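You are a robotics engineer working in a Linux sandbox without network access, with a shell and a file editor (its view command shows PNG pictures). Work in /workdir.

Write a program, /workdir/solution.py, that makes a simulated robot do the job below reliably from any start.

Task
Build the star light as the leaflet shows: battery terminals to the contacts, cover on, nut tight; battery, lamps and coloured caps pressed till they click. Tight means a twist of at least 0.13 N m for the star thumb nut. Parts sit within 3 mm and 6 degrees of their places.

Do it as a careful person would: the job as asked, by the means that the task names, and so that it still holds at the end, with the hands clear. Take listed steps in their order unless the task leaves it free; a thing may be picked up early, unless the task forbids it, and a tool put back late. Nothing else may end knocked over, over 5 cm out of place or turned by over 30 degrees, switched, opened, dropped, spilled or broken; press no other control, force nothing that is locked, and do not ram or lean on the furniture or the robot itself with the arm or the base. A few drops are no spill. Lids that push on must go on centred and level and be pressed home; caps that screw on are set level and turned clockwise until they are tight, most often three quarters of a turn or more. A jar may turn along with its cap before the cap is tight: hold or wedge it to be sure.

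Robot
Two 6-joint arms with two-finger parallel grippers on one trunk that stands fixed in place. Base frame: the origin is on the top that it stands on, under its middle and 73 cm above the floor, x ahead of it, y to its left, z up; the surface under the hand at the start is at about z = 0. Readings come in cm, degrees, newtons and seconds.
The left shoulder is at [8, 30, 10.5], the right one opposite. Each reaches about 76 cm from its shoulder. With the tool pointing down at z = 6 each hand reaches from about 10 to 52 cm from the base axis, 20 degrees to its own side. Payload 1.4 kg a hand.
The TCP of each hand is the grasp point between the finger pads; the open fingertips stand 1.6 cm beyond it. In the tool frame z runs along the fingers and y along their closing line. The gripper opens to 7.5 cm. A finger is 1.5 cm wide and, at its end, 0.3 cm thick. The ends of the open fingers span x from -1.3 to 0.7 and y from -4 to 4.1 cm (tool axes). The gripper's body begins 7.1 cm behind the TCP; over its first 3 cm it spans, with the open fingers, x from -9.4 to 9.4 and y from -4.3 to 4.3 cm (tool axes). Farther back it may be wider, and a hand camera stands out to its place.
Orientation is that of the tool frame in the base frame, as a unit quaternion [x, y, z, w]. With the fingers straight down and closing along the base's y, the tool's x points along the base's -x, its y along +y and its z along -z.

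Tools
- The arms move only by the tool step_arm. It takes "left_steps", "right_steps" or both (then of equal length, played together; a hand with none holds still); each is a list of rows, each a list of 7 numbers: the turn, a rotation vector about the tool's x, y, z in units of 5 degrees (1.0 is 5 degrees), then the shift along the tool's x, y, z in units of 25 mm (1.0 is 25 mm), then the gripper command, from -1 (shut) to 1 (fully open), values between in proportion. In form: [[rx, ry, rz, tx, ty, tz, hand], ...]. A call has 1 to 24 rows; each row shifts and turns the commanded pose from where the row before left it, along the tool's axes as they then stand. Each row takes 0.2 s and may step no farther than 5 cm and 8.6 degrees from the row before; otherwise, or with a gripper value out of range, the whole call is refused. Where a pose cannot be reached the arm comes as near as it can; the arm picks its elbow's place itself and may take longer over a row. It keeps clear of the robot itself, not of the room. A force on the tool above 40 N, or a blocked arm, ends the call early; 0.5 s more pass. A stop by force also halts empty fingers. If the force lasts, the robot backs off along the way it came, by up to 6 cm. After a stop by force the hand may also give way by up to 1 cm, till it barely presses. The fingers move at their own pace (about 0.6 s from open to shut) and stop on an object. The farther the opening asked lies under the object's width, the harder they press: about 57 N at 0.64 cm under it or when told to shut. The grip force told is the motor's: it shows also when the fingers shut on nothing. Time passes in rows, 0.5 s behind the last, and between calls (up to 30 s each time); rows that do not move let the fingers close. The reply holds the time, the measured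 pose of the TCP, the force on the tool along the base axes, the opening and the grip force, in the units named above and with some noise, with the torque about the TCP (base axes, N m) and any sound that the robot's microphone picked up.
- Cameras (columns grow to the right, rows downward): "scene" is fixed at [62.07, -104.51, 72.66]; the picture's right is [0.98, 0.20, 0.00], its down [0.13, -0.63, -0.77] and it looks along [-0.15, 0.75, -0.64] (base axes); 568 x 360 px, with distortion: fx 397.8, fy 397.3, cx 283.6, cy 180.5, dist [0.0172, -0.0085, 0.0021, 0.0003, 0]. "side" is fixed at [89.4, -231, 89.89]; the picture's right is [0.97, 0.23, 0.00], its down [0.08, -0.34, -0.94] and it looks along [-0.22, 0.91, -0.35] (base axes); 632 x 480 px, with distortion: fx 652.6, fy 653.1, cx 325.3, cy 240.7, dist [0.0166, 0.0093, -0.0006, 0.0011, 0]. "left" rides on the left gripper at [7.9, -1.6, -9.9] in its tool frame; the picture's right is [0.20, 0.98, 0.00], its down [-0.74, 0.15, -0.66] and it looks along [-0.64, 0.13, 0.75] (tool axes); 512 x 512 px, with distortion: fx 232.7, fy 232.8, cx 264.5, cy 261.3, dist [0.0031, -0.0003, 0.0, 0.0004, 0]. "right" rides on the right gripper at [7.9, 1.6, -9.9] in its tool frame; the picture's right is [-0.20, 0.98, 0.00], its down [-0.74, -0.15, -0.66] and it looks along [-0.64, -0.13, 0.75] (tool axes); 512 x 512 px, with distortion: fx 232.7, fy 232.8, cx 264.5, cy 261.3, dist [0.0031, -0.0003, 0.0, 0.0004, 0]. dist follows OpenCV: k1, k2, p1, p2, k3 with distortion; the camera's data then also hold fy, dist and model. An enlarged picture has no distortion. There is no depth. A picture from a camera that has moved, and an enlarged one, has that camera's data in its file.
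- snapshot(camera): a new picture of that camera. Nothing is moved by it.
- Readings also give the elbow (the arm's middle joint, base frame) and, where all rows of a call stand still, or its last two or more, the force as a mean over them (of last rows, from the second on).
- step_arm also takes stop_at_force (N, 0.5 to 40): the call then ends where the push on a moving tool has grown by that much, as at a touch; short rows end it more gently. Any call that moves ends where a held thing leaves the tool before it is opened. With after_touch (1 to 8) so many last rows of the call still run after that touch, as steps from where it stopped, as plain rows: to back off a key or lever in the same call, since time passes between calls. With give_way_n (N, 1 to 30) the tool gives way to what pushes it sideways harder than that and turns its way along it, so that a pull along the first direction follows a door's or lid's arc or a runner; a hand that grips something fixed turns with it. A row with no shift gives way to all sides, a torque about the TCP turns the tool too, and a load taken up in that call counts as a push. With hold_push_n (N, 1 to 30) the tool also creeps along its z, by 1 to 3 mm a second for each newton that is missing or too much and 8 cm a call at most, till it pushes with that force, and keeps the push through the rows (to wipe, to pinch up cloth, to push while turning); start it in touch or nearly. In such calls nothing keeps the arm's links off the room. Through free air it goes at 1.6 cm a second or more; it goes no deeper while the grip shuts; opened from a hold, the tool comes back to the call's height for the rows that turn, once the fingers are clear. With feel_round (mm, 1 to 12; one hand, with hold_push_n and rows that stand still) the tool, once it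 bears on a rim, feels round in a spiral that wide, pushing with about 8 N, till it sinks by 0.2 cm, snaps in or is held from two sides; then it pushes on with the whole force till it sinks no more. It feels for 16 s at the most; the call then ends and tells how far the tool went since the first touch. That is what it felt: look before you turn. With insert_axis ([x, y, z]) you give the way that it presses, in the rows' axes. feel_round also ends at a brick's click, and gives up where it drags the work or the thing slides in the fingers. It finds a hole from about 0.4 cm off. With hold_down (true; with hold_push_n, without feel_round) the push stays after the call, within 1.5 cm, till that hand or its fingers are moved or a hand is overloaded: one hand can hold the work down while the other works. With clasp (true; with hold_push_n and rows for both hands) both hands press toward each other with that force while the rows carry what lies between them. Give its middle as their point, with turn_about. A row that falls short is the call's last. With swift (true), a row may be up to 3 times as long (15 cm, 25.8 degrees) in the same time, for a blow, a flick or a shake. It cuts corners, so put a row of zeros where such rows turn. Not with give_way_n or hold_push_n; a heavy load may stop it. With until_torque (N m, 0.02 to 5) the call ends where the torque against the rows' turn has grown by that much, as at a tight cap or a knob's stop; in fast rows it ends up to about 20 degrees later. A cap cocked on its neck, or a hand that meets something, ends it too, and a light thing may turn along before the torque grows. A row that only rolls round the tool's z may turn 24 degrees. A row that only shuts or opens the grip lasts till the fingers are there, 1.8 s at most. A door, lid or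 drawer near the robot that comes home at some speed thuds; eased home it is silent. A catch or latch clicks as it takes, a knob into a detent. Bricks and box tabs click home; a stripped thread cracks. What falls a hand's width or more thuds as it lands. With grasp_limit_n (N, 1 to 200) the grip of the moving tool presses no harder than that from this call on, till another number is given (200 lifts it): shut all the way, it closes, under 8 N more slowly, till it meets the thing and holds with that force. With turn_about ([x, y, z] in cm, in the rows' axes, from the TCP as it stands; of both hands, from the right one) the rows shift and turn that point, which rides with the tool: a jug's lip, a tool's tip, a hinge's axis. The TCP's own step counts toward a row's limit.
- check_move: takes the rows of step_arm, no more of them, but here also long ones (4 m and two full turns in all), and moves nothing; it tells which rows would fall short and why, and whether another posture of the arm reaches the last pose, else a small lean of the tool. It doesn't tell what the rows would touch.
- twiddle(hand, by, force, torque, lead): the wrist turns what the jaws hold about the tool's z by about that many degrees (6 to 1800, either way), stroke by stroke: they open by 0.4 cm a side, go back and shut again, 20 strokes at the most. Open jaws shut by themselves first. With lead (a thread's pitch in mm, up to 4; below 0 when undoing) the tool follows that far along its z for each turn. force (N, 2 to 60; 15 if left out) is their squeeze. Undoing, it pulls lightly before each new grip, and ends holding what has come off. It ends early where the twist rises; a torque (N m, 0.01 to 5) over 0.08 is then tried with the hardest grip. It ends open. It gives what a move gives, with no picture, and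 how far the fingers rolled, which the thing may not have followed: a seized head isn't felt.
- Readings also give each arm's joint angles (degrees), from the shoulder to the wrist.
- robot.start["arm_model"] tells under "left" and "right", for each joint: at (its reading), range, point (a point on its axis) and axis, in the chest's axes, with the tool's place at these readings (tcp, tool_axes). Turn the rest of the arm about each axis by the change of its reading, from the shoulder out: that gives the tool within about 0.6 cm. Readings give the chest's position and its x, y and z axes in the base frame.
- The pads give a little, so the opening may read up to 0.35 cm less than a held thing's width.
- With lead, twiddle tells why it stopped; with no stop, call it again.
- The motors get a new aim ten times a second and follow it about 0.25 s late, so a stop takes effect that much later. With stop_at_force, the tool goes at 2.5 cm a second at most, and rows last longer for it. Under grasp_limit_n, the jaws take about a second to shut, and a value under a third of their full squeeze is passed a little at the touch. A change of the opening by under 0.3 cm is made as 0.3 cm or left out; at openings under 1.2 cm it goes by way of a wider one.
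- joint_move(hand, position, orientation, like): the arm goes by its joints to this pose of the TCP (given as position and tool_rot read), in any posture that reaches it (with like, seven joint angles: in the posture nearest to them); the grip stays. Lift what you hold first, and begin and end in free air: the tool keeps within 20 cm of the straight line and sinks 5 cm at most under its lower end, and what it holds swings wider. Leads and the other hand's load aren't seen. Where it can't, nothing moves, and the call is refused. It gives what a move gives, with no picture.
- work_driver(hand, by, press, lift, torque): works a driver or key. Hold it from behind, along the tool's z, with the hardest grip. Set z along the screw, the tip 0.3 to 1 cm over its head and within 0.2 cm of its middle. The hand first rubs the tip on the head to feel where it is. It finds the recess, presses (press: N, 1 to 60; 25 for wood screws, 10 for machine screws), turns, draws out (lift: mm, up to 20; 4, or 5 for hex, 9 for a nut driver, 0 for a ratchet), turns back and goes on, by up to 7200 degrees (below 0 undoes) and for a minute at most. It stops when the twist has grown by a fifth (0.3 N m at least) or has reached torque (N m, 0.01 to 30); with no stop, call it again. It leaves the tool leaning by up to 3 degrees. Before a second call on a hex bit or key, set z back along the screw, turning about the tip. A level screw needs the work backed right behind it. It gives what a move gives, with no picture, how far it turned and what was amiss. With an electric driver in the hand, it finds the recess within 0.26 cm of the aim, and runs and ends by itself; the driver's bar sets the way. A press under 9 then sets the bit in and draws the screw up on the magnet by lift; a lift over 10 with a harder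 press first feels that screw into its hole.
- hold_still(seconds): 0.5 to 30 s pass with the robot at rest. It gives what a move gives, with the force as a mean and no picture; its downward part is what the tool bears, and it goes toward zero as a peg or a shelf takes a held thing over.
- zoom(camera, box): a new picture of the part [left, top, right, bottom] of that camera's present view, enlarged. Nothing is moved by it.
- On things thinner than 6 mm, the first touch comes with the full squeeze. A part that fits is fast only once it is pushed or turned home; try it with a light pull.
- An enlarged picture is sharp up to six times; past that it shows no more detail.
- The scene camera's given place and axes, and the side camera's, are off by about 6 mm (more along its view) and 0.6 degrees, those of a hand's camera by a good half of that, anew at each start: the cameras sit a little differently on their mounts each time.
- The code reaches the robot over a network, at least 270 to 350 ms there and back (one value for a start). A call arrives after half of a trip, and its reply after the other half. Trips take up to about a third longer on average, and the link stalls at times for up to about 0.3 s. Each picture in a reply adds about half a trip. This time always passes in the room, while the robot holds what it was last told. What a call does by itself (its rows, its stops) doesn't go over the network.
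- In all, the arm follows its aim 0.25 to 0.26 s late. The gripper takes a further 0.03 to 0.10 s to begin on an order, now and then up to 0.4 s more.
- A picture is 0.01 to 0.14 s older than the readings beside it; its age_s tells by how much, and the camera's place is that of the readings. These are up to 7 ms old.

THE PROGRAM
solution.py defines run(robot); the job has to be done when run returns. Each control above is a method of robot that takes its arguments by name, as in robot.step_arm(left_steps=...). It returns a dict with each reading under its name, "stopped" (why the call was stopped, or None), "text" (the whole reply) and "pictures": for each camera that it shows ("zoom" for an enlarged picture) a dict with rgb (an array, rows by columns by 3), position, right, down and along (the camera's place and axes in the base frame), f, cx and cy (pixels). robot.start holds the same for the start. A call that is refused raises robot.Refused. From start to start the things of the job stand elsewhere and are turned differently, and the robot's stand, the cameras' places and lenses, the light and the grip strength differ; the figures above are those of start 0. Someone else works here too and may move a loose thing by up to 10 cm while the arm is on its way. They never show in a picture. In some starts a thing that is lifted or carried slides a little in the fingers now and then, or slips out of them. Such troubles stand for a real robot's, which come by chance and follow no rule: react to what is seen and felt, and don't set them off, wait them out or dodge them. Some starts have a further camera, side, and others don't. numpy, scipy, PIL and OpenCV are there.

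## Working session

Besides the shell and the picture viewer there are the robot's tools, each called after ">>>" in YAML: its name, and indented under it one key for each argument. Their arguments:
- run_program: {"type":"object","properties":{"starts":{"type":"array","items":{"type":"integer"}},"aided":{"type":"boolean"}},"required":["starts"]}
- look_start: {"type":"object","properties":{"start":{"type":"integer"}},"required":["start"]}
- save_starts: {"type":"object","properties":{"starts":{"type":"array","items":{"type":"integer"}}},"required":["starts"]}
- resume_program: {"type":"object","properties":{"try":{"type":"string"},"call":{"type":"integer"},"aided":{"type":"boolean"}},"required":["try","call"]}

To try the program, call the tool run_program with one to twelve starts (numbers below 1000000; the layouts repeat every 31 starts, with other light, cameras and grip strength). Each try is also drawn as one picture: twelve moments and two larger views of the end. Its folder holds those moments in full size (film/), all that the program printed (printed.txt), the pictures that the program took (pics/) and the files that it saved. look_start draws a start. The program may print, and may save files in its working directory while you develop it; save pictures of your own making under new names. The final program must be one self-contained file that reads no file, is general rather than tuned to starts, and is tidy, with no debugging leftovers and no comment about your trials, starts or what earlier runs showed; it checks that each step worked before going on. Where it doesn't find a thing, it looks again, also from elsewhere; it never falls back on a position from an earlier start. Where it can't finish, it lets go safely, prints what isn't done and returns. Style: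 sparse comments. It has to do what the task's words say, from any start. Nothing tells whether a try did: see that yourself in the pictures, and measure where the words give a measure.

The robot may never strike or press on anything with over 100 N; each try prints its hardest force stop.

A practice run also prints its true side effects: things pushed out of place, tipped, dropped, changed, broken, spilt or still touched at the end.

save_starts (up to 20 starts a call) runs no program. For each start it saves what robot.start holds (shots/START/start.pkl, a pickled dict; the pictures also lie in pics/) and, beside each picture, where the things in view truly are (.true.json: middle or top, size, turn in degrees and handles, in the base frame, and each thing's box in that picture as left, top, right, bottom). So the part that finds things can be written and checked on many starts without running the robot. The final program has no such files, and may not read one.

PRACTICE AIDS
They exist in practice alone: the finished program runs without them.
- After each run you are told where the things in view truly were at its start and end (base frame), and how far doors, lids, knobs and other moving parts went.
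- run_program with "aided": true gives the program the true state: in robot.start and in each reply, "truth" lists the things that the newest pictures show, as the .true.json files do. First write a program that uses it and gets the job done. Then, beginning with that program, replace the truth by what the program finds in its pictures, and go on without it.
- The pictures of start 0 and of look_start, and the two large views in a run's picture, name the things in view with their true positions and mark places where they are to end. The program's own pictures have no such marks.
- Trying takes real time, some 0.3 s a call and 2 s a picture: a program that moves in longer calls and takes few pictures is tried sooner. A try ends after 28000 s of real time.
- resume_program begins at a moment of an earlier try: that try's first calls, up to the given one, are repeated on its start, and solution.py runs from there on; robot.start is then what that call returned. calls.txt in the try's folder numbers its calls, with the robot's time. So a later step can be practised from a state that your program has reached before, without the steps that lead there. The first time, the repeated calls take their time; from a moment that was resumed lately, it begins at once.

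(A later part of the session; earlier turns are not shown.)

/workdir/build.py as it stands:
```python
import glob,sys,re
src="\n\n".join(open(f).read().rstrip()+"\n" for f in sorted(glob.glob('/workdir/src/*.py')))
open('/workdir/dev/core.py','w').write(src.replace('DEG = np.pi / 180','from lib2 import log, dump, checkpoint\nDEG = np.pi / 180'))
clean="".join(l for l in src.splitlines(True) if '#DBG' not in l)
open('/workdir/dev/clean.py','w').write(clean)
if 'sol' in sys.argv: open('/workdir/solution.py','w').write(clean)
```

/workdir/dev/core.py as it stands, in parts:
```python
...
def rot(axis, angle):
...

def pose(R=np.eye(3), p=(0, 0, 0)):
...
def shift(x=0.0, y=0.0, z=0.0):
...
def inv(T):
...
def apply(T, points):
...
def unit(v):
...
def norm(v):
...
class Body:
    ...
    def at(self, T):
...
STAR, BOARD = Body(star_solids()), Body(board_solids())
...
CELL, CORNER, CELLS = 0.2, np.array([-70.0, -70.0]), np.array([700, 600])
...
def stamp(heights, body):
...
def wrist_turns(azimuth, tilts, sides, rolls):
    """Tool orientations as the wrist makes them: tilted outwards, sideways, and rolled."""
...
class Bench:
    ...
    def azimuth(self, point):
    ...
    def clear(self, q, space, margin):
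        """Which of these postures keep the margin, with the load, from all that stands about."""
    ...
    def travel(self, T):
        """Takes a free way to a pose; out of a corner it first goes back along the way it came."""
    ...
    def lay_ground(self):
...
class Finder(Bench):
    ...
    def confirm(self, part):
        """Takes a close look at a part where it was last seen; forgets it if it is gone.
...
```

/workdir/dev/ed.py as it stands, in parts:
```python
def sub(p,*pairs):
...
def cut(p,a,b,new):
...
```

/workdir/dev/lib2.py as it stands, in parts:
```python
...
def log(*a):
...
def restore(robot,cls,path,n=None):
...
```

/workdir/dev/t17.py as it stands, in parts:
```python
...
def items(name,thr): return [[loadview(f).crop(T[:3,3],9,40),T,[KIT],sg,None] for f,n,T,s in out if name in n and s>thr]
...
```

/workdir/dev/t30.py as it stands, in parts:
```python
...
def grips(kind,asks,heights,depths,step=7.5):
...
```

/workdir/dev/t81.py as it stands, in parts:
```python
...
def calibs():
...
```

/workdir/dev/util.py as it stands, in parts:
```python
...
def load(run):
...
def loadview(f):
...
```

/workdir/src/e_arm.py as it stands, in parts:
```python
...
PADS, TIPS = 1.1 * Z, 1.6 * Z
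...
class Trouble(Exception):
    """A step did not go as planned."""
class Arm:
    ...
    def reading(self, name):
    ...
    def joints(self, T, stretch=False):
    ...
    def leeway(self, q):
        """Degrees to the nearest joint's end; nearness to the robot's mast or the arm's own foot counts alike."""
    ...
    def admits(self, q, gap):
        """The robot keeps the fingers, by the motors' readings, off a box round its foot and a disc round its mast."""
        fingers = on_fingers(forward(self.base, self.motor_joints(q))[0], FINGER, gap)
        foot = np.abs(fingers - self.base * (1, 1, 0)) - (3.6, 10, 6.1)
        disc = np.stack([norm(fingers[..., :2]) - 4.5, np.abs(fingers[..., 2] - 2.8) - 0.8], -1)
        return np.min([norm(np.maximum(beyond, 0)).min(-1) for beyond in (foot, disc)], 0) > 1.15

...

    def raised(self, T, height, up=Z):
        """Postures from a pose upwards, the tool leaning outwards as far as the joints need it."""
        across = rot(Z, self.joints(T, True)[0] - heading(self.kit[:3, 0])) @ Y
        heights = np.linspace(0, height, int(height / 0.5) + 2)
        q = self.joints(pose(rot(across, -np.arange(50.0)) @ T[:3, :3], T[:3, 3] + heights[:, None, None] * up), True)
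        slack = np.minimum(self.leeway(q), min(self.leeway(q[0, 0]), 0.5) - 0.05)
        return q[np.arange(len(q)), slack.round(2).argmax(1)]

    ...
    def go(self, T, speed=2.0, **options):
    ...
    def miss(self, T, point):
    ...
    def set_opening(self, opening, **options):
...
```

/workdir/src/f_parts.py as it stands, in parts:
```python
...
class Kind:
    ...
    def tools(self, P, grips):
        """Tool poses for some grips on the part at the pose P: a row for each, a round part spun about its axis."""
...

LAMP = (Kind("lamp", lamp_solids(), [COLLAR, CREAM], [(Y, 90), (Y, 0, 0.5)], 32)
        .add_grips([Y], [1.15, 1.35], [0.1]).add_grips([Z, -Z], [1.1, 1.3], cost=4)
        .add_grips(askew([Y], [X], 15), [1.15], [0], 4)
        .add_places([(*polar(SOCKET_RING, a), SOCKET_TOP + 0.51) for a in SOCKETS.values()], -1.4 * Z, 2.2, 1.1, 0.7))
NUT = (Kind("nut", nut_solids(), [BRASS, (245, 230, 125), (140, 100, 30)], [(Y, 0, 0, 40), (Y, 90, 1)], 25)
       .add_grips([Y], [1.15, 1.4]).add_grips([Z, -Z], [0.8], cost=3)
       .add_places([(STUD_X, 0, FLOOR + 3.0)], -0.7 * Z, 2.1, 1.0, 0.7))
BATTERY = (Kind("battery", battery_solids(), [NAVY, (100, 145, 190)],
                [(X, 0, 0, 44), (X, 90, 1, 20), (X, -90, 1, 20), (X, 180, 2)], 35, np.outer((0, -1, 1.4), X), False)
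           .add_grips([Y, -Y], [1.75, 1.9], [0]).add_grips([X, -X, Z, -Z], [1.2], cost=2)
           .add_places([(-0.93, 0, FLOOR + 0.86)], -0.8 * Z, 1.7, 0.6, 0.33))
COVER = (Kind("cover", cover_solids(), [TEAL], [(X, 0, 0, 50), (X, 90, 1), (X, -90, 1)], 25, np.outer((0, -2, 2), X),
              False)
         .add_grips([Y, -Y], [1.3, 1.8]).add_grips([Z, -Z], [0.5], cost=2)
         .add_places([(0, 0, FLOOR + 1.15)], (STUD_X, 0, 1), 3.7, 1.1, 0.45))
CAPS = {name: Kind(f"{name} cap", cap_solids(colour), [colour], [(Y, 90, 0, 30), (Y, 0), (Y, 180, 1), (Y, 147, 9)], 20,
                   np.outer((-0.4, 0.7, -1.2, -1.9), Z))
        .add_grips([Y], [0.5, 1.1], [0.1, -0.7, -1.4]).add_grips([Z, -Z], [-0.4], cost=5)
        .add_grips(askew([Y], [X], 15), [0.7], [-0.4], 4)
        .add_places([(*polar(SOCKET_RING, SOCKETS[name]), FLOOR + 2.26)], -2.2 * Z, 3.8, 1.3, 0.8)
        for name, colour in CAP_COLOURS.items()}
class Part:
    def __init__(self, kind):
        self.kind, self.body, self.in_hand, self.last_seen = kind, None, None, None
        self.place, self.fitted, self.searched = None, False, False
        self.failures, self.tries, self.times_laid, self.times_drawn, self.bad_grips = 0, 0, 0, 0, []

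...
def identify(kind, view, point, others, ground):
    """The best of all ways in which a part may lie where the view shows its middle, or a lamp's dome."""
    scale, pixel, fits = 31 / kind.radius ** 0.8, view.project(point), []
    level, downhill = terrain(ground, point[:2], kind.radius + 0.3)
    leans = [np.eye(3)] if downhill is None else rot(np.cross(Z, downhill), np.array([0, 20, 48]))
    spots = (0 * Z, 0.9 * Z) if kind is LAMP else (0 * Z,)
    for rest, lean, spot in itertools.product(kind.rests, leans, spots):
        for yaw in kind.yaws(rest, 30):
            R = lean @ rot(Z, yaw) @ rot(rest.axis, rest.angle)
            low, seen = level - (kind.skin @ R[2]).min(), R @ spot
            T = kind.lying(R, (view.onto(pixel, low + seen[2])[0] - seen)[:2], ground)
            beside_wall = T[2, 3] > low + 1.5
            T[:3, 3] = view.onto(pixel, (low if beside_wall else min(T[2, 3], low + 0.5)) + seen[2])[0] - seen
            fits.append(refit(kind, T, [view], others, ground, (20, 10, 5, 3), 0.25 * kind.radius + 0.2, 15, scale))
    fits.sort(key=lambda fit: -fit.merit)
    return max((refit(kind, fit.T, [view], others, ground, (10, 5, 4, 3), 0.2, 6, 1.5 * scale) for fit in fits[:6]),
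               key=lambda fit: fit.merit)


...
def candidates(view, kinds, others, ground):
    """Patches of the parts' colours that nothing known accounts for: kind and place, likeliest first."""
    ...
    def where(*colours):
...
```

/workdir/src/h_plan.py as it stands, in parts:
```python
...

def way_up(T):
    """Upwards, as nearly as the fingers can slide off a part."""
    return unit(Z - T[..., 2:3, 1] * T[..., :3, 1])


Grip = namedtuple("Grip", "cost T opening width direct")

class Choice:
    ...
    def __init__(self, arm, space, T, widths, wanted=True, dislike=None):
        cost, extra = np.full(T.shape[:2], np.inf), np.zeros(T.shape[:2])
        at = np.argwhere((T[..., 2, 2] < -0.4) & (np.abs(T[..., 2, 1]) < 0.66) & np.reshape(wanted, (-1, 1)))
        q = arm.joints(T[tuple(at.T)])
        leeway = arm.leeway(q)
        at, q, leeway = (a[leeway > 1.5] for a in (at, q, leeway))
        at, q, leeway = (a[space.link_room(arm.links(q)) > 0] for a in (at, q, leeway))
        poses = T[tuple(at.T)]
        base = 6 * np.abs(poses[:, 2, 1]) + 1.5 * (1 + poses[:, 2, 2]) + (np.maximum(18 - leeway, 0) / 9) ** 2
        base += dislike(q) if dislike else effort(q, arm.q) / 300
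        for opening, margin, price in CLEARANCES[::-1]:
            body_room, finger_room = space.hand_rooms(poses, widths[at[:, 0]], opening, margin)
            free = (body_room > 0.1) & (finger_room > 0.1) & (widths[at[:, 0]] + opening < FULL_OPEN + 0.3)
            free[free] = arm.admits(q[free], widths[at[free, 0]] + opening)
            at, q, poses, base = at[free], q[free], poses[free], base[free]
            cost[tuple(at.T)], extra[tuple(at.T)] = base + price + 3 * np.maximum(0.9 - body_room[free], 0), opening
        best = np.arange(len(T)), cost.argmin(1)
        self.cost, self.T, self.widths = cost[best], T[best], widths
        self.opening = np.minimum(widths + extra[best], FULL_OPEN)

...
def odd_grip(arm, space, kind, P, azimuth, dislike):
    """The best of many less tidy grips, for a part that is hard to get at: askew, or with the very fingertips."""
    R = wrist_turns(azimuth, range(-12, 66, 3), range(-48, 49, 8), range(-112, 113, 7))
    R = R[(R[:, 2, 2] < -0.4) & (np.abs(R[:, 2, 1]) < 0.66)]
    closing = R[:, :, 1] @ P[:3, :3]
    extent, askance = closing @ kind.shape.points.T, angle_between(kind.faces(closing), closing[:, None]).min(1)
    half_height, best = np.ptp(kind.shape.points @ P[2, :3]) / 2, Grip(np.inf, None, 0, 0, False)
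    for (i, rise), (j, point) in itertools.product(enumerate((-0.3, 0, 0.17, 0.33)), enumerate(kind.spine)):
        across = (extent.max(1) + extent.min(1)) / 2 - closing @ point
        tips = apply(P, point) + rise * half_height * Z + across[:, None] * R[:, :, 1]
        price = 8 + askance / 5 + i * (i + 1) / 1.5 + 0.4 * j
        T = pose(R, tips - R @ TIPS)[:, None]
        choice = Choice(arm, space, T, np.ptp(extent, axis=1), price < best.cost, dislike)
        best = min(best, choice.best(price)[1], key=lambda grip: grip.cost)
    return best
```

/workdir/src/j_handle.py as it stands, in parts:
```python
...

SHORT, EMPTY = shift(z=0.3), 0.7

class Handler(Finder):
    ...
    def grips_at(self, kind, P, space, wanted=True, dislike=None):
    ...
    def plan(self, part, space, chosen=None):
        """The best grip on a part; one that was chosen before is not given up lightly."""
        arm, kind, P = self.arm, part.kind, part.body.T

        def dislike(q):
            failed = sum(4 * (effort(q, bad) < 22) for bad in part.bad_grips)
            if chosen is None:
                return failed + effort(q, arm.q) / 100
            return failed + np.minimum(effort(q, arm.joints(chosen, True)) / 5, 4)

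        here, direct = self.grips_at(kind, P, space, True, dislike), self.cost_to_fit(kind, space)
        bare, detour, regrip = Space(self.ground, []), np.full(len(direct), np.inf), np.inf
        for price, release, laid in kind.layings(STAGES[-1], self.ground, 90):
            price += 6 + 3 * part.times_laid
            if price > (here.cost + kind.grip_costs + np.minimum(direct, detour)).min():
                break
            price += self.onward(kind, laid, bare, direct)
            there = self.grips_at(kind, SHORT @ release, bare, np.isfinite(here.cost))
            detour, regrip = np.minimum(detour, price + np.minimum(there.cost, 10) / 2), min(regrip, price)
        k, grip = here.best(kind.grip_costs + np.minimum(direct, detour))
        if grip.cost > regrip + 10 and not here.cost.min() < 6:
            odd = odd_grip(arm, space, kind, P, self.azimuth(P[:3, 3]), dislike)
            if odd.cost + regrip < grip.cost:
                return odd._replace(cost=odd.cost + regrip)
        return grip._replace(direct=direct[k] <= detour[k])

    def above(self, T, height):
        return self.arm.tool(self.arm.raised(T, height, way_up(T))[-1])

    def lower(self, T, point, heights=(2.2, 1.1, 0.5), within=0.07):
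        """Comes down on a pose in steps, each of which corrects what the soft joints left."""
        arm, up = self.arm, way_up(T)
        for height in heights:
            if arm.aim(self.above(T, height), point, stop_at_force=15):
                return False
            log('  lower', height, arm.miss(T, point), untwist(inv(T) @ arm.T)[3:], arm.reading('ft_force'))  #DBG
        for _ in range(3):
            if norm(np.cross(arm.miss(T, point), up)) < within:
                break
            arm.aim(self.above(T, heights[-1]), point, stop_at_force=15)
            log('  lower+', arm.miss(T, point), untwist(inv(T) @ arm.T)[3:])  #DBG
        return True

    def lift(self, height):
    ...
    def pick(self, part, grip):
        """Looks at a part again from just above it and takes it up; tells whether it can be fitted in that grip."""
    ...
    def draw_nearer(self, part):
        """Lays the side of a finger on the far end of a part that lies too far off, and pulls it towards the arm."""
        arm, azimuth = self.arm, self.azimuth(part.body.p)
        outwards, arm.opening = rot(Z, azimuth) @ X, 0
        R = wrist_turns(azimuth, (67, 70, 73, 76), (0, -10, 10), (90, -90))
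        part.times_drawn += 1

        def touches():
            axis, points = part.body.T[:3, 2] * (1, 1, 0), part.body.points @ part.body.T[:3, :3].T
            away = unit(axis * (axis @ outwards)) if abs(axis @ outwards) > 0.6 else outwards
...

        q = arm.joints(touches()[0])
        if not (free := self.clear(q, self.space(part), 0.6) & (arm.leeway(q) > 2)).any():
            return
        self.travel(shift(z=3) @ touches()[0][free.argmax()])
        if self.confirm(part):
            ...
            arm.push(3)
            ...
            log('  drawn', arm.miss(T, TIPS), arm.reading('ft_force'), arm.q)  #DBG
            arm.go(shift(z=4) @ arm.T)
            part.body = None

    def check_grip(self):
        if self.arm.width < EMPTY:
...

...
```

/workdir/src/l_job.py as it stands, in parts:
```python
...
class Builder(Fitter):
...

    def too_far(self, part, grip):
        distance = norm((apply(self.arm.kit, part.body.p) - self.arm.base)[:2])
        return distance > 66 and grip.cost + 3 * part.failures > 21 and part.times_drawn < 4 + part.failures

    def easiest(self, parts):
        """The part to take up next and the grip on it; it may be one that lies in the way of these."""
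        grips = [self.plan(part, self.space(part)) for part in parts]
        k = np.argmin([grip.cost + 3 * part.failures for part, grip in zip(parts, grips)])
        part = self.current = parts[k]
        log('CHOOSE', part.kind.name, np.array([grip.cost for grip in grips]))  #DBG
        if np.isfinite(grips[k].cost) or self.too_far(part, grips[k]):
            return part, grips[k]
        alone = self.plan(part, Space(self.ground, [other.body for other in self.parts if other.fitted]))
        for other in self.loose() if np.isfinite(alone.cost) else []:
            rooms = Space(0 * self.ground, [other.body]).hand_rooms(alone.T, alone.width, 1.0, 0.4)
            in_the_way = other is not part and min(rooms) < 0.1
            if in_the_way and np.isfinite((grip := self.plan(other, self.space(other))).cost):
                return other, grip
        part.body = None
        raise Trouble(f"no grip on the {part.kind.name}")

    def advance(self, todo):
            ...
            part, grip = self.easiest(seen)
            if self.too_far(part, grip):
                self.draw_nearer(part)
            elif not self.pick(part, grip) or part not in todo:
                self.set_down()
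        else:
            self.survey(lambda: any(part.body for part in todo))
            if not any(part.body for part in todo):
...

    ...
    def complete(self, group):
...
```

```bash
cd /workdir; cat dev/ed.py; python3 - <<'E'
import sys;sys.path.insert(0,'/workdir/dev')
from ed import *
sub('f_parts.py','''"""The best of all ways in which a part may lie where the view shows its middle, or a lamp's dome."""''',
'''"""The best of all ways in which a part may lie where the view shows its middle, or that of its main colour."""''',
'''spots = (0 * Z, 0.9 * Z) if kind is LAMP else (0 * Z,)''','''spots = [0 * Z] + {LAMP: [0.9 * Z], BATTERY: [0.9 * X]}.get(kind, [])''')
sub('e_arm.py','''np.abs(fingers[..., 2] - 2.8) - 0.8], -1)''','''fingers[..., 2] - 3.6], -1)''')
sub('j_handle.py','''    def check_grip(self):''','''    def best_shove(self, part):
        """Where the shut fingertips start behind a part, and which way they push it, to leave it easy to grip."""
        arm, space, points = self.arm, self.space(part), apply(part.body.T, part.kind.skin)
        R = wrist_turns(self.azimuth(part.body.p), range(-12, 49, 12), range(-40, 41, 10), range(-105, 106, 15))
        least, best, with_part = np.inf, None, self.space()
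        for way in rot(Z, np.arange(0, 360, 15)) @ X:
            start = np.r_[points[(points @ way).argmin(), :2], points[:, 2].min() + 0.45] - way
            T = pose(R, start - R @ TIPS)
            for step in range(SHOVE + 1):
                q = arm.joints(shift(*step * way) @ T)
                T = T[self.clear(q, space if step else with_part, 0.1) & (arm.leeway(q) > 4)]
            if len(T):
                flat = np.abs(T[:, :3, 1] @ way) - T[:, 2, 2] / 2
                there = self.grips_at(part.kind, shift(*(SHOVE - 1) * way) @ part.body.T, space)
                if (cost := min((there.cost + part.kind.grip_costs).min(), 30) - 10 * flat.max()) < least:
                    least, best = cost, (T[flat.argmax()], way)
        if not best:
            part.body = None
            raise Trouble(f"no grip on the {part.kind.name}")
        log('shove', part.kind.name, round(least, 1), best[1], best[0][:3, 2], best[0][:3, 1])  #DBG
        return best

    def shove(self, part):
        """Pushes a part out of a spot where the fingers can't get round it."""
        arm = self.arm
        arm.set_opening(0)
        self.travel(self.above(self.best_shove(part)[0], 5))
        if not self.confirm(part):
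            return
        T, way = self.best_shove(part)
        self.travel(self.above(T, 4))
        part.body = None
        if self.lower(T := shift(z=self.sag) @ T, TIPS, (2.2, 1, 0), 0.2):
            arm.go(shift(*SHOVE * way) @ T, 0.5, stop_at_force=12)
            log('  shoved', arm.miss(T, TIPS), arm.reading('ft_force'))  #DBG
        self.lift(5)

    def check_grip(self):''',
'''SHORT, EMPTY = shift(z=0.3), 0.7''','''SHORT, EMPTY, SHOVE = shift(z=0.3), 0.7, 5''')
sub('l_job.py','''        part.body = None
        raise Trouble(f"no grip on the {part.kind.name}")
''','''        return part, grips[k]
''','''            elif not self.pick(part, grip) or''','''            elif not np.isfinite(grip.cost):
                self.shove(part)
            elif not self.pick(part, grip) or''')
E
python3 build.py; cd dev; cat > t82.py <<'E'
from util import *
import time
for f in sys.argv[1:]:
    v=loadview(f);d=v.d;kind={k.name:k for k in [LAMP,NUT,BATTERY,COVER,*CAPS.values()]}[d['kind']]
    others=[STAR,BOARD];p=d['start'][:3,3]
    g=np.zeros(CELLS,np.float32)
    for b in others: stamp(g,b)
    t=time.time();x=identify(kind,v,p,others,g);print(f[-36:],round(x.merit,2),x.T[:3,3],x.T[:3,2],round(time.time()-t,1),end=' | ')
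    for k,pt in candidates(v,[kind],others,g)[:1]:
        x=identify(kind,v,pt,others,g);print(round(x.merit,2),x.T[:3,3],x.T[:3,2],end='')
    print()
E
python3 t82.py ../runs/046_start233/d0052_confirm.pkl ../runs/046_start233/d0069_confirm.pkl ../runs/046_start247/d0062_confirm.pkl ../runs/046_start247/d0085_confirm.pkl
cat > t83.py <<'E'
from t81 import *
import time
b=load('046_start237',639);a=b.arm;a.reply=dict(a.reply,right_grip_width=0);a.opening=0
p=[p for p in b.parts if p.kind is LAMP and not p.fitted][0];p.bad_grips=[]
P=pose(p.body.T[:3,:3],(-38.45,-12.25,0.8))
for n,c in calibs().items():
    p.body=p.kind.shape.at(P);a.kit,a.flex=c['kit'],c['flex'];b.lay_ground();g=b.plan(p,b.space(p));s=''
    if g.cost>22:
        t=time.time()
        try:
            T,way=b.best_shove(p);K=a.kit[:3,:3];s=f'way {K@way} z {K@T[:3,2]} y {K@T[:3,1]} {time.time()-t:.1f}s'
        except Trouble as e: s=e
    print(n,round(g.cost,1),s)
E
python3 t83.py
```

```text
def sub(p,*pairs):
    p='/workdir/src/'+p;s=open(p).read()
    for a,b in zip(pairs[::2],pairs[1::2]):
        assert a in s,(p,a)
        s=s.replace(a,b)
    open(p,'w').write(s)
def cut(p,a,b,new):
    p='/workdir/src/'+p;s=open(p).read();i=s.index(a);j=s.index(b,i) if b else len(s)
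    open(p,'w').write(s[:i]+new+s[j:])
/runs/046_start233/d0052_confirm.pkl 0.7 [-23.79  -5.     1.71] [ 0.   -0.01  1.  ] 2.1 | 0.7 [-23.79  -5.01   1.71] [ 0.   -0.01  1.  ]
/runs/046_start233/d0069_confirm.pkl 0.69 [-17.15  -4.99   1.71] [-0.01 -0.01  1.  ] 2.1 | 0.69 [-17.15  -4.99   1.71] [-0.01 -0.01  1.  ]
/runs/046_start247/d0062_confirm.pkl 0.65 [-22.96   2.47   1.71] [-0.01  0.02  1.  ] 2.3 | 0.65 [-22.96   2.47   1.71] [-0.01  0.02  1.  ]
/runs/046_start247/d0085_confirm.pkl 0.72 [-16.78  -5.91   1.7 ] [-0.01  0.01  1.  ] 2.1 | 0.73 [-16.78  -5.91   1.71] [-0.01  0.    1.  ]
100 21.3 
102 inf way [ 0.26 -0.97 -0.01] z [-0.51 -0.01 -0.86] y [-0.24  0.96  0.13] 1.3s
103 14.4 
105 19.4 
107 inf way [ 0.26 -0.97 -0.01] z [-0.51 -0.01 -0.86] y [-0.25  0.96  0.14] 1.4s
109 inf way [ 0.26 -0.97 -0.  ] z [-0.51 -0.01 -0.86] y [-0.24  0.96  0.13] 1.4s
111 21.4 
113 inf way [ 0.26 -0.97  0.  ] z [-0.51 -0.01 -0.86] y [-0.23  0.96  0.13] 1.3s
115 23.3 way [ 0. -1. -0.] z [-0.51  0.01 -0.86] y [0. 1. 0.] 1.6s
117 14.4 
119 18.4 
124 18.3 
125 19.5 
126 18.4 
127 26.2 way [-0.01 -1.    0.  ] z [-0.51  0.01 -0.86] y [ 0.01  1.   -0.  ] 1.5s
128 19.6 
130 inf way [ 0.25 -0.97 -0.  ] z [-0.51 -0.   -0.86] y [-0.23  0.96  0.13] 1.5s
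133 inf way [ 0.26 -0.97 -0.01] z [-0.52 -0.01 -0.86] y [-0.24  0.96  0.14] 1.3s
134 14.4 
135 14.3 
136 19.4 
138 inf way [ 0.26 -0.97 -0.01] z [-0.51 -0.   -0.86] y [-0.24  0.96  0.14] 1.4s
219 18.3 
223 inf way [ 0.25 -0.97 -0.  ] z [-0.51 -0.   -0.86] y [-0.23  0.96  0.13] 1.5s
224 19.6 
228 14.6 
231 38.7 way [ 0.25 -0.97 -0.01] z [-0.51 -0.   -0.86] y [-0.24  0.96  0.14] 1.4s
232 23.8 way [ 0.26 -0.96 -0.  ] z [-0.51  0.   -0.86] y [-0.22  0.97  0.13] 1.9s
233 inf way [ 0.26 -0.97 -0.  ] z [-0.51 -0.01 -0.86] y [-0.24  0.96  0.13] 1.4s
237 inf way [ 0.25 -0.97  0.  ] z [-0.51 -0.01 -0.86] y [-0.23  0.97  0.13] 1.4s
241 14.4 
247 26.3 way [ 0.26 -0.96 -0.01] z [-0.51 -0.   -0.86] y [-0.23  0.96  0.13] 1.5s
```

```bash
cd /workdir; python3 - <<'E'
import sys;sys.path.insert(0,'/workdir/dev')
from ed import *
sub('h_plan.py','''Grip = namedtuple(''','''def from_above(T):
    return (T[..., 2, 2] < -0.4) & (np.abs(T[..., 2, 1]) < 0.66)


Grip = namedtuple(''',
'''np.argwhere((T[..., 2, 2] < -0.4) & (np.abs(T[..., 2, 1]) < 0.66) & np.reshape''','''np.argwhere(from_above(T) & np.reshape''',
'''R = R[(R[:, 2, 2] < -0.4) & (np.abs(R[:, 2, 1]) < 0.66)]''','''R = R[from_above(R)]''')
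sub('j_handle.py','''            detour, regrip = np.minimum(detour, price + np.minimum(there.cost, 10) / 2), min(regrip, price)
''','''            to_lay = np.where(from_above(kind.tools(release, kind.grips)).any(1), np.minimum(there.cost, 10) / 2, 30)
            detour, regrip = np.minimum(detour, price + to_lay), min(regrip, price)
''','''        part.times_drawn += 1
''','',
'''        if not best:
            part.body = None
            raise Trouble(f"no grip on the {part.kind.name}")
        log('shove', part.kind.name, round(least, 1), best[1], best[0][:3, 2], best[0][:3, 1])  #DBG
''','''        log('shove', part.kind.name, round(least, 1), best and (best[1], best[0][:3, 2], best[0][:3, 1]))  #DBG
''')
cut('j_handle.py','    def shove(self, part):','    def check_grip','''    def shove(self, part):
        """Pushes a part out of a spot where the fingers can't get round it; tells whether there was a way to."""
        arm = self.arm
        arm.set_opening(0)
        if not (best := self.best_shove(part)):
            return False
        self.travel(self.above(best[0], 5))
        if self.confirm(part) and (best := self.best_shove(part)):
            T, way = shift(z=self.sag) @ best[0], best[1]
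            self.travel(self.above(T, 4))
            part.body, part.bad_grips = None, []
            if self.lower(T, TIPS, (2.2, 1, 0), 0.2):
                arm.go(shift(*SHOVE * way) @ T, 0.5, stop_at_force=12)
                log('  shoved', arm.miss(T, TIPS), arm.reading('ft_force'))  #DBG
            self.lift(5)
        return True

''')
sub('f_parts.py','self.times_drawn','self.times_moved')
cut('l_job.py','    def too_far(','    def easiest(','''    def too_far(self, part, grip):
        return norm((apply(self.arm.kit, part.body.p) - self.arm.base)[:2]) > 66 and grip.cost + 3 * part.failures > 21

    def moved_first(self, part, grip):
        """Draws or shoves a part along the table if even the best grip on it is poor; tells whether it did."""
        far, hemmed_in = self.too_far(part, grip), grip.cost + 4 * len(part.bad_grips) > 32
        if (far or hemmed_in) and part.times_moved < 4 + part.failures:
            part.times_moved += 1
            if far and self.draw_nearer(part) or self.shove(part):
                return True
        if not np.isfinite(grip.cost):
            part.body = None
            raise Trouble(f"no grip on the {part.kind.name}")
        return False

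''')
sub('l_job.py','''            if self.too_far(part, grip):
                self.draw_nearer(part)
            elif not np.isfinite(grip.cost):
                self.shove(part)
            elif not self.pick(part, grip) or part not in todo:
''','''            if not self.moved_first(part, grip) and (not self.pick(part, grip) or part not in todo):
''')
sub('j_handle.py','''        """Lays the side of a finger on the far end of a part that lies too far off, and pulls it towards the arm."""''',
'''        """Lays the side of a finger on a far-off part and pulls it nearer; tells whether there was a way to."""''',
'''(arm.leeway(q) > 2)).any():
            return
''','''(arm.leeway(q) > 2)).any():
            return False
''','''            arm.go(shift(z=4) @ arm.T)
            part.body = None
''','''            arm.go(shift(z=4) @ arm.T)
            part.body = None
        return True
''')
E
python3 build.py; sed -n 1,40p src/l_job.py; cat > solution.py <<'E'
import sys; sys.path.insert(0,'/workdir/dev')
from exp import *
def run(robot):
    b=restore(robot,Builder,'/workdir/runs/046_start237/cp639.pkl')
    b.complete([p for p in b.parts if p.kind is LAMP])
E
```

```text
# ---------------------------------------------------------------- the job

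class Builder(Fitter):
    """Works through the leaflet's steps."""

    def too_far(self, part, grip):
        return norm((apply(self.arm.kit, part.body.p) - self.arm.base)[:2]) > 66 and grip.cost + 3 * part.failures > 21

    def moved_first(self, part, grip):
        """Draws or shoves a part along the table if even the best grip on it is poor; tells whether it did."""
        far, hemmed_in = self.too_far(part, grip), grip.cost + 4 * len(part.bad_grips) > 32
        if (far or hemmed_in) and part.times_moved < 4 + part.failures:
            part.times_moved += 1
            if far and self.draw_nearer(part) or self.shove(part):
                return True
        if not np.isfinite(grip.cost):
            part.body = None
            raise Trouble(f"no grip on the {part.kind.name}")
        return False

    def easiest(self, parts):
        """The part to take up next and the grip on it; it may be one that lies in the way of these."""
        grips = [self.plan(part, self.space(part)) for part in parts]
        k = np.argmin([grip.cost + 3 * part.failures for part, grip in zip(parts, grips)])
        part = self.current = parts[k]
        log('CHOOSE', part.kind.name, np.array([grip.cost for grip in grips]))  #DBG
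        if np.isfinite(grips[k].cost) or self.too_far(part, grips[k]):
            return part, grips[k]
        alone = self.plan(part, Space(self.ground, [other.body for other in self.parts if other.fitted]))
        for other in self.loose() if np.isfinite(alone.cost) else []:
            rooms = Space(0 * self.ground, [other.body]).hand_rooms(alone.T, alone.width, 1.0, 0.4)
            in_the_way = other is not part and min(rooms) < 0.1
            if in_the_way and np.isfinite((grip := self.plan(other, self.space(other))).cost):
                return other, grip
        return part, grips[k]

    def advance(self, todo):
        """Does the next thing that one of these parts needs."""
        if self.held:
            if self.held not in todo or not self.fit():
```

>>> resume_program:
  try: "046_start237"
  call: 639

```text
start 237: the program crashed; ended at 1468 s after 115 calls; force stops 0; side effects: none; picture: runs/050_start237/film.png
truly, at the start (base frame, cm): star battery cover middle [21.1, -2.7, 2.1], turned -69.0 degrees; block battery middle [21.3, 9.9, 1.5], turned -57.0 degrees; star thumb nut middle [19.9, -12.8, 1.6], turned -132.0 degrees; push-in lamp middle [14.4, -10.2, 1.7], turned -61.0 degrees; red lamp cap middle [64.4, -28.8, 2.8], turned 166.0 degrees; push-in lamp middle [26.6, 10.4, 1.7], turned -55.0 degrees; green lamp cap middle [75.0, -45.9, 1.9], turned 48.0 degrees; push-in lamp middle [29.9, -4.4, 1.7], turned 28.0 degrees; yellow lamp cap middle [72.9, -32.6, 2.8], turned -81.0 degrees; push-in lamp middle [6.4, 0.1, 0.8], turned 156.0 degrees; blue lamp cap middle [56.5, -43.3, 2.8], turned -61.0 degrees; push-in lamp middle [17.6, -7.4, 1.7], turned -22.0 degrees; pink lamp cap middle [48.5, -42.3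, 2.8], turned 161.0 degrees; kraft party bag middle [43.9, 21.3, 6.4]; star light case middle [43.6, -17.2, 3.3], turned -45.0 degrees; star light kit board middle [43.3, -17.5, 1.1], turned -45.0 degrees
truly, at the end (base frame, cm): star battery cover middle [42.6, -18.4, 3.6], turned -45.0 degrees; block battery middle [41.9, -17.6, 3.4], turned -45.0 degrees; star thumb nut middle [44.6, -20.2, 5.5], turned -130.0 degrees; push-in lamp middle [50.4, -22.2, 4.2], turned -80.0 degrees; red lamp cap middle [64.5, -28.8, 2.8], turned 166.0 degrees; push-in lamp middle [33.9, -19.6, 4.2], turned -77.0 degrees; green lamp cap middle [75.0, -45.9, 1.9], turned 48.0 degrees; push-in lamp middle [48.8, -12.0, 4.2], turned -70.0 degrees; yellow lamp cap middle [72.9, -32.6, 2.8], turned -81.0 degrees; push-in lamp middle [5.9, -1.9, 0.8], turned 120.0 degrees; blue lamp cap middle [56.5, -43.3, 2.8], turned -60.0 degrees; push-in lamp middle [38.6, -10.4, 4.2], turned 161.0 degrees; pink lamp cap middle [48.5, -42.3, 2.8], turned 161.0 degrees; kraft party bag middle [41.9, 22.8, 5.9]; basket middle [0.4, 56.0, 8.3], turned 45.0 degrees; favour box middle [-1.3, 45.9, 3.3], turned 47.0 degrees
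Setback: no grip on the lamp.
Setback: no grip on the lamp.
Setback: no grip on the lamp.
Setback: no grip on the lamp.
Setback: no grip on the lamp.
Setback: no grip on the lamp.
Setback: no grip on the lamp.
Setback: no grip on the lamp.
Setback: no grip on the lamp.
Setback: no grip on the lamp.
Setback: no grip on the lamp.
Setback: no grip on the lamp.
Setback: no grip on the lamp.
Setback: no grip on the lamp.
Setback: no grip on the lamp.
Setback: no grip on the lamp.
Traceback (most recent call last):
  File "solution.py", line 5, in run
    b.complete([p for p in b.parts if p.kind is LAMP])
    ~~~~~~~~~~^^^^^^^^^^^^^^^^^^^^^^^^^^^^^^^^^^^^^^^^
  File "/workdir/dev/core.py", line 2100, in complete
    self.advance(todo)
    ~~~~~~~~~~~~^^^^^^
  File "/workdir/dev/core.py", line 2071, in advance
    if not self.moved_first(part, grip) and (not self.pick(part, grip) or part not in todo):
           ~~~~~~~~~~~~~~~~^^^^^^^^^^^^
  File "/workdir/dev/core.py", line 2038, in moved_first
    raise Trouble(f"no grip on the {part.kind.name}")
core.Trouble: no grip on the lamp
```

```bash
cd /workdir; head -50 runs/050_start237/log.txt | cut -c1-220; ls runs/050_start237/*.jpg | head -12
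```

```text
[639 1139s] CHOOSE lamp [inf]
[640 1146s] shove lamp -8.4 (array([ 0.87, -0.5 ,  0.  ]), array([-0.35, -0.36, -0.87]), array([-0.85,  0.51,  0.13]))
[643 1152s] confirm lamp 0.44 0.44 [ 0.2   0.13  0.01 -0.3   2.4   0.2 ] [-38.49 -12.42   0.7 ] [-0.96  0.29  0.03]
[643 1152s] shove lamp inf None
[643 1152s] CHECKPOINT ['lamp']
[643 1152s] CHOOSE lamp [inf]
[644 1162s] shove lamp inf None
[644 1162s] TROUBLE no grip on the lamp
[649 1171s] survey [ 72.7   -6.18  92.69  78.96  88.86 103.2 ] ['lamp']
[650 1171s] cand lamp [-38.46 -12.26   1.67] lamp 0.6 1
[650 1171s] CHECKPOINT ['lamp']
[650 1171s] CHOOSE lamp [inf]
[651 1185s] shove lamp 0.1 (array([ 0.87, -0.5 ,  0.  ]), array([-0.56, -0.35, -0.75]), array([-0.24, -0.8 ,  0.55]))
[654 1193s] confirm lamp 0.59 0.54 [ 0.1  -0.09  0.09 -0.42 -0.78  0.04] [-38.48 -12.44   0.7 ] [-1.    0.03 -0.01]
[654 1193s] shove lamp -3.9 (array([ 0.87, -0.5 ,  0.  ]), array([-0.67, -0.25, -0.7 ]), array([-0.71, -0.07,  0.7 ]))
[656 1201s]   lower 2.2 [1.49 0.19 1.79] [-0.27 -0.27  0.19] [1.3 0.1 1.2]
[657 1202s]   lower 1 [0.66 0.11 0.8 ] [-0.36 -0.5   0.36] [0.3 0.  2.2]
[658 1204s]   lower 0 [-0.4  -0.07  0.43] [-2.2  -0.24  0.96] [ 0.9 -0.8  5.1]
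[659 1205s]   lower+ [-0.53  0.11  0.16] [-1.36  0.02  0.61]
[660 1206s]   lower+ [-0.25  0.12  0.22] [-0.65 -0.27  0.14]
[661 1207s]   lower+ [-0.05  0.13  0.2 ] [-1.03 -0.26  0.45]
[662 1210s]   shoved [ 4.38 -1.85 -0.33] [0.3 5.7 2.6]
[663 1212s] CHECKPOINT ['lamp']
[666 1216s] survey [75.6  -6.42 92.93 78.93 89.59 16.01] ['lamp']
[667 1216s] cand lamp [-36.98 -14.21   1.67] lamp 0.66 1
[667 1216s] CHECKPOINT ['lamp']
[667 1216s] CHOOSE lamp [inf]
[668 1229s] shove lamp inf None
[668 1229s] TROUBLE no grip on the lamp
[672 1235s] survey [75.6  -6.42 92.93 78.93 89.59 16.01] ['lamp']
[673 1235s] cand lamp [-37.05 -14.25   1.67] lamp 0.68 1
[673 1235s] CHECKPOINT ['lamp']
[673 1235s] CHOOSE lamp [inf]
[674 1247s] shove lamp inf None
[674 1247s] TROUBLE no grip on the lamp
[678 1252s] survey [75.6  -6.42 92.93 78.93 89.59 16.01] ['lamp']
[679 1252s] cand lamp [-37.   -14.26   1.67] lamp 0.66 1
[679 1252s] CHECKPOINT ['lamp']
[679 1252s] CHOOSE lamp [inf]
[680 1263s] shove lamp inf None
[680 1263s] TROUBLE no grip on the lamp
[684 1268s] survey [75.6  -6.42 92.93 78.93 89.59 16.01] ['lamp']
[685 1268s] cand lamp [-36.99 -14.33   1.67] lamp 0.67 1
[685 1268s] CHECKPOINT ['lamp']
[685 1268s] CHOOSE lamp [inf]
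[686 1280s] shove lamp inf None
[686 1280s] TROUBLE no grip on the lamp
[690 1285s] survey [75.6  -6.42 92.93 78.93 89.59 16.01] ['lamp']
[691 1285s] cand lamp [-36.99 -14.25   1.67] lamp 0.69 1
[691 1285s] CHECKPOINT ['lamp']
runs/050_start237/d0643_confirm.jpg
runs/050_start237/d0650_found.jpg
runs/050_start237/d0654_confirm.jpg
runs/050_start237/d0667_found.jpg
runs/050_start237/d0673_found.jpg
runs/050_start237/d0679_found.jpg
runs/050_start237/d0685_found.jpg
runs/050_start237/d0691_found.jpg
runs/050_start237/d0697_found.jpg
runs/050_start237/d0703_found.jpg
runs/050_start237/d0709_found.jpg
runs/050_start237/d0715_found.jpg
```

```bash
cd /workdir; cp -r src keep/src_shove; python3 - <<'E'
import sys;sys.path.insert(0,'/workdir/dev')
from ed import *
sub('e_arm.py','''fingers[..., 2] - 3.6], -1)''','''np.abs(fingers[..., 2] - 2.8) - 0.8], -1)''',
'''    def raised(self''','''    def way_up(self, T):
        """Upwards, as nearly as the fingers can slide off a part; close by the mast, away from it as well."""
        off = (apply(T, TIPS) - inv(self.kit)[:3, 3]) * (1, 1, 0)
        up = Z + 0.7 * unit(off) * (norm(off) < 8)
        return unit(up - up @ T[:3, 1] * T[:3, 1])

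    def raised(self''')
cut('h_plan.py','def way_up','def from_above','')
sub('j_handle.py','height, way_up(T))','height, self.arm.way_up(T))','self.arm, way_up(T)','self.arm, self.arm.way_up(T)')
sub('f_parts.py','''[(Y, 90), (Y, 0, 0.5)], 32)''','''[(Y, 90), (Y, 0, 0.5)], 32,
             np.outer((0, 0.6, -0.6, 1.1, -1.1), Z))''')
sub('h_plan.py','''i * (i + 1) / 1.5 + 0.4 * j''','''i * (i + 1) / 1.5 + (5 * norm(point) if kind is LAMP else 0.4 * j)''')
E
grep -n way_up src/*; python3 build.py; cd dev; cat > t84.py <<'E'
from t81 import *
import time
b=load('046_start237',639);a=b.arm
p=[p for p in b.parts if p.kind is LAMP and not p.fitted][0];p.bad_grips=[]
P=pose(p.body.T[:3,:3],(-38.45,-12.25,0.8))
P2=[q for q in load('050_start237',667).parts if q.kind is LAMP and not q.fitted][0].body.T
C=calibs()
for n in (133,113,102,233,107,223,138,130,237,127,115,100):
    c=C[n];a.kit,a.flex=c['kit'],c['flex'];b.lay_ground();s=''
    for Q in (P,inv(a.kit)@shift(-0.3)@a.kit@P,P2):
        p.body=p.kind.shape.at(Q);t=time.time();g=b.plan(p,b.space(p));s+=f' | {g.cost:.1f} {time.time()-t:.1f}s'
        if np.isfinite(g.cost): s+=f' w{g.width:.2f} o{g.opening-g.width:.1f} off{(a.kit[:3,:3]@(apply(g.T,TIPS)-p.body.p)).round(1)} y{(a.kit[:3,:3]@g.T[:3,1]).round(1)}'
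    print(n,s)
E
python3 t84.py
```

```text
src/e_arm.py:72:    def way_up(self, T):
src/j_handle.py:70:        return self.arm.tool(self.arm.raised(T, height, self.arm.way_up(T))[-1])
src/j_handle.py:74:        arm, up = self.arm, self.arm.way_up(T)
src/j_handle.py:88:        return self.arm.follow(self.arm.raised(T, height, self.arm.way_up(T)), 2)
133  | 30.2 6.5s w2.81 o1.0 off[ 0.3 -0.  -0.2] y[-0.1  1.   0. ] | 32.7 8.1s w2.80 o1.0 off[ 0.6  0.  -0.2] y[-0.1  1.   0. ] | 40.1 9.6s w2.52 o0.5 off[ 0.8 -0.2 -0.1] y[0.2 1.  0. ]
113  | 29.1 6.2s w2.81 o1.6 off[ 0.3 -0.  -0.2] y[-0.1  1.  -0. ] | 31.6 7.5s w2.81 o1.6 off[ 0.6  0.  -0.2] y[-0.1  1.  -0. ] | inf 9.6s
102  | 29.1 5.9s w2.81 o1.6 off[ 0.3 -0.  -0.2] y[-0.1  1.   0. ] | 31.7 7.9s w2.81 o1.6 off[ 0.6  0.  -0.2] y[-0.1  1.   0. ] | 35.5 9.8s w2.66 o0.7 off[ 0.7 -0.3 -0.1] y[0.3 1.  0. ]
233  | 28.0 5.2s w2.90 o1.6 off[ 0.3 -0.1 -0.2] y[-0.  1. -0.] | 30.5 5.5s w2.89 o1.6 off[ 0.5 -0.1 -0.2] y[-0.  1. -0.] | 38.7 8.9s w2.54 o0.7 off[ 0.8 -0.2  0.1] y[ 0.2  0.9 -0.3]
107  | 29.1 5.2s w2.89 o1.0 off[ 0.3 -0.1 -0.2] y[-0.  1. -0.] | 32.8 7.4s w2.80 o1.0 off[ 0.6  0.  -0.2] y[-0.1  1.   0. ] | 38.9 9.6s w2.35 o0.7 off[ 0.9 -0.1  0.1] y[ 0.1  1.  -0. ]
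223  | 28.0 4.6s w2.90 o1.6 off[ 0.3 -0.1 -0.2] y[ 0.  1. -0.] | 30.5 6.4s w2.89 o1.6 off[ 0.5 -0.1 -0.2] y[-0.  1. -0.] | inf 8.7s
138  | 28.1 4.9s w2.89 o1.6 off[ 0.3 -0.1 -0.2] y[-0.  1. -0.] | 31.7 8.3s w2.80 o1.6 off[ 0.6  0.  -0.2] y[-0.1  1.   0. ] | 36.5 10.3s w2.52 o1.6 off[ 0.8 -0.2  0. ] y[-0.2 -1.   0.1]
130  | 26.4 4.6s w2.91 o1.6 off[-0.  -0.1 -0. ] y[0. 1. 0.] | 28.1 5.3s w2.89 o1.6 off[ 0.3 -0.1 -0.2] y[-0.  1. -0.] | 35.7 9.2s w2.67 o0.7 off[ 0.7 -0.3 -0.3] y[ 0.3  1.  -0. ]
237  | 27.9 4.8s w2.90 o1.6 off[ 0.3 -0.1 -0.2] y[ 0.  1. -0.] | 30.5 6.6s w2.89 o1.6 off[ 0.5 -0.1 -0.2] y[ 0.  1. -0.] | 35.0 7.6s w2.67 o0.7 off[ 0.7 -0.3 -0.3] y[ 0.3  0.9 -0. ]
127  | 25.5 3.6s w2.91 o1.6 off[-0.  -0.1  0. ] y[ 0.  1. -0.] | 27.9 4.4s w2.90 o1.6 off[ 0.3 -0.1 -0.2] y[ 0.  1. -0.] | 29.6 6.1s w2.69 o1.0 off[ 0.3 -0.2 -0.3] y[ 0.3  0.9 -0. ]
115  | 19.6 1.4s w3.00 o1.0 off[-0.  -0.  -0.2] y[0.3 0.9 0. ] | 24.1 2.4s w2.99 o1.0 off[ 0.1 -0.1 -0.2] y[ 0.2  1.  -0. ] | 26.5 3.8s w2.70 o1.0 off[-0.  -0.  -0.2] y[-0.3 -0.9  0. ]
100  | 19.6 1.5s w3.00 o1.6 off[-0.  -0.  -0.2] y[ 0.3  1.  -0. ] | 25.0 3.1s w2.96 o1.6 off[ 0.2 -0.1 -0.1] y[ 0.1  1.  -0.1] | 25.4 3.1s w2.71 o1.6 off[-0.  -0.  -0.2] y[-0.3 -0.9  0. ]
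```

```bash
cd /workdir; python3 - <<'E'
import sys;sys.path.insert(0,'/workdir/dev')
from ed import *
sub('l_job.py','grip.cost + 4 * len(part.bad_grips) > 32','grip.cost + 4 * len(part.bad_grips) > 45')
E
python3 build.py; cat solution.py
```

```text
import sys; sys.path.insert(0,'/workdir/dev')
from exp import *
def run(robot):
    b=restore(robot,Builder,'/workdir/runs/046_start237/cp639.pkl')
    b.complete([p for p in b.parts if p.kind is LAMP])
```

>>> resume_program:
  try: "046_start237"
  call: 639

```text
start 237: the program ran to its end; ended at 1255 s after 64 calls; force stops 0; side effects: none; picture: runs/051_start237/film.png
truly, at the start (base frame, cm): star battery cover middle [21.1, -2.7, 2.1], turned -69.0 degrees; block battery middle [21.3, 9.9, 1.5], turned -57.0 degrees; star thumb nut middle [19.9, -12.8, 1.6], turned -132.0 degrees; push-in lamp middle [14.4, -10.2, 1.7], turned -61.0 degrees; red lamp cap middle [64.4, -28.8, 2.8], turned 166.0 degrees; push-in lamp middle [26.6, 10.4, 1.7], turned -55.0 degrees; green lamp cap middle [75.0, -45.9, 1.9], turned 48.0 degrees; push-in lamp middle [29.9, -4.4, 1.7], turned 28.0 degrees; yellow lamp cap middle [72.9, -32.6, 2.8], turned -81.0 degrees; push-in lamp middle [6.4, 0.1, 0.8], turned 156.0 degrees; blue lamp cap middle [56.5, -43.3, 2.8], turned -61.0 degrees; push-in lamp middle [17.6, -7.4, 1.7], turned -22.0 degrees; pink lamp cap middle [48.5, -42.3, 2.8], turned 161.0 degrees; kraft party bag middle [43.9, 21.3, 6.4]; star light case middle [43.6, -17.2, 3.3], turned -45.0 degrees; star light kit board middle [43.3, -17.5, 1.1], turned -45.0 degrees
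truly, at the end (base frame, cm): star battery cover middle [42.6, -18.3, 3.6], turned -45.0 degrees; star thumb nut middle [44.6, -20.2, 5.5], turned -130.0 degrees; push-in lamp middle [50.4, -22.2, 4.2], turned -80.0 degrees; red lamp cap middle [64.5, -28.8, 2.8], turned 166.0 degrees; push-in lamp middle [33.9, -19.6, 4.2], turned -77.0 degrees; green lamp cap middle [75.0, -45.9, 1.9], turned 48.0 degrees; push-in lamp middle [48.8, -12.0, 4.2], turned -70.0 degrees; yellow lamp cap middle [72.9, -32.6, 2.8], turned -81.0 degrees; push-in lamp middle [41.2, -26.9, 4.2], turned -142.0 degrees; blue lamp cap middle [56.5, -43.2, 2.8], turned -60.0 degrees; push-in lamp middle [38.6, -10.4, 4.2], turned 161.0 degrees; pink lamp cap middle [48.5, -42.3, 2.8], turned 161.0 degrees; star light case middle [43.7, -17.2, 3.3], turned -45.0 degrees; star light kit board middle [43.4, -17.4, 1.1], turned -45.0 degrees; favour box middle [10.5, 58.1, 3.3], turned 50.0 degrees; kraft party bag middle [41.9, 22.8, 5.9]
```

```bash
cd /workdir; head -24 runs/051_start237/log.txt | cut -c1-200; cp dev/wrap_hard.py solution.py
```

```text
[639 1139s] CHOOSE lamp [26.04]
[643 1147s] confirm lamp 0.62 0.64 [ 0.06  0.21  0.01 -0.89  1.43 -0.19] [-38.52 -12.44   0.86] [-0.96  0.28  0.05]
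[643 1147s] plan lamp 29.3 open 4.44 width 2.84 False tool z [-0.34 -0.41 -0.85] y [-0.78  0.63  0.  ] [ 0.01  0.13 -0.23  0.2   0.   -0.33]
[644 1160s]   lower 2.2 [0.9  0.69 2.06] [0.9  0.58 0.43] [ 1.2 -0.7  2.9]
[645 1161s]   lower 1.1 [0.39 0.39 0.88] [0.8  0.72 0.3 ] [0.1 0.1 1.3]
[646 1162s]   lower 0.5 [0.34 0.36 0.43] [0.69 0.6  0.27] [ 0.  -0.4  1.8]
[647 1163s]   lower+ [0.2  0.2  0.28] [0.64 0.68 0.39]
[648 1164s]   lower+ [0.07 0.31 0.33] [0.54 0.56 0.36]
[649 1165s]   lower+ [0.09 0.22 0.3 ] [0.64 0.56 0.39]
[650 1166s]   at grip [ 0.12 -0.18  0.03] [0.93 0.81 0.58] [ 2.   3.5 -1. ]
[651 1168s]   deep [-0.01 -0.13 -0.57] [ 6.5 -1.  10. ]
[653 1171s]   deep [-0.13 -0.05 -0.5 ] [ 3.5 -0.8  3.7]
[654 1173s]   closed 2.05 2.84 28.6 [-0.18 -0.11 -0.49]
[655 1174s] set down lamp 4.8 [-22.   -10.     1.68] [-1.  0.  0.] [ 0.07  0.32 -0.94] [-0.94 -0.34  0.  ]
[657 1182s]   lower 1.0 [-0.01 -0.08  1.09] [-0.69  0.09 -0.25] [-1.1  1.1  1.2]
[660 1186s] CHECKPOINT ['lamp']
[660 1186s] CHOOSE lamp [3.05]
[664 1192s] confirm lamp 0.7 0.77 [-0.08 -0.03 -0.31  5.09 -0.29 -0.04] [-21.87  -9.72   1.77] [-1.   -0.    0.01]
[664 1192s] plan lamp 4.6 open 3.17 width 1.57 True tool z [ 0.43  0.55 -0.72] y [-0.79  0.61 -0.  ] [-0.41  0.15  0.14  5.81  5.68  5.39]
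[665 1197s]   lower 2.2 [0.35 0.04 2.34] [ 0.44 -1.08 -0.07] [-0.4 -1.   1.6]
[666 1198s]   lower 1.1 [-0.1   0.08  1.11] [ 0.3  -0.78 -0.02] [ 0.5 -0.5  2. ]
[667 1199s]   lower 0.5 [ 0.05 -0.16  0.48] [ 0.33 -0.68  0.1 ] [-0.2  1.   1.5]
[668 1200s]   lower+ [-0.02  0.02  0.38] [ 0.27 -0.79  0.24]
[670 1202s]   at grip [-0.08  0.08  0.04] [ 0.37 -0.8   0.2 ] [0.3 0.8 0.5]
```

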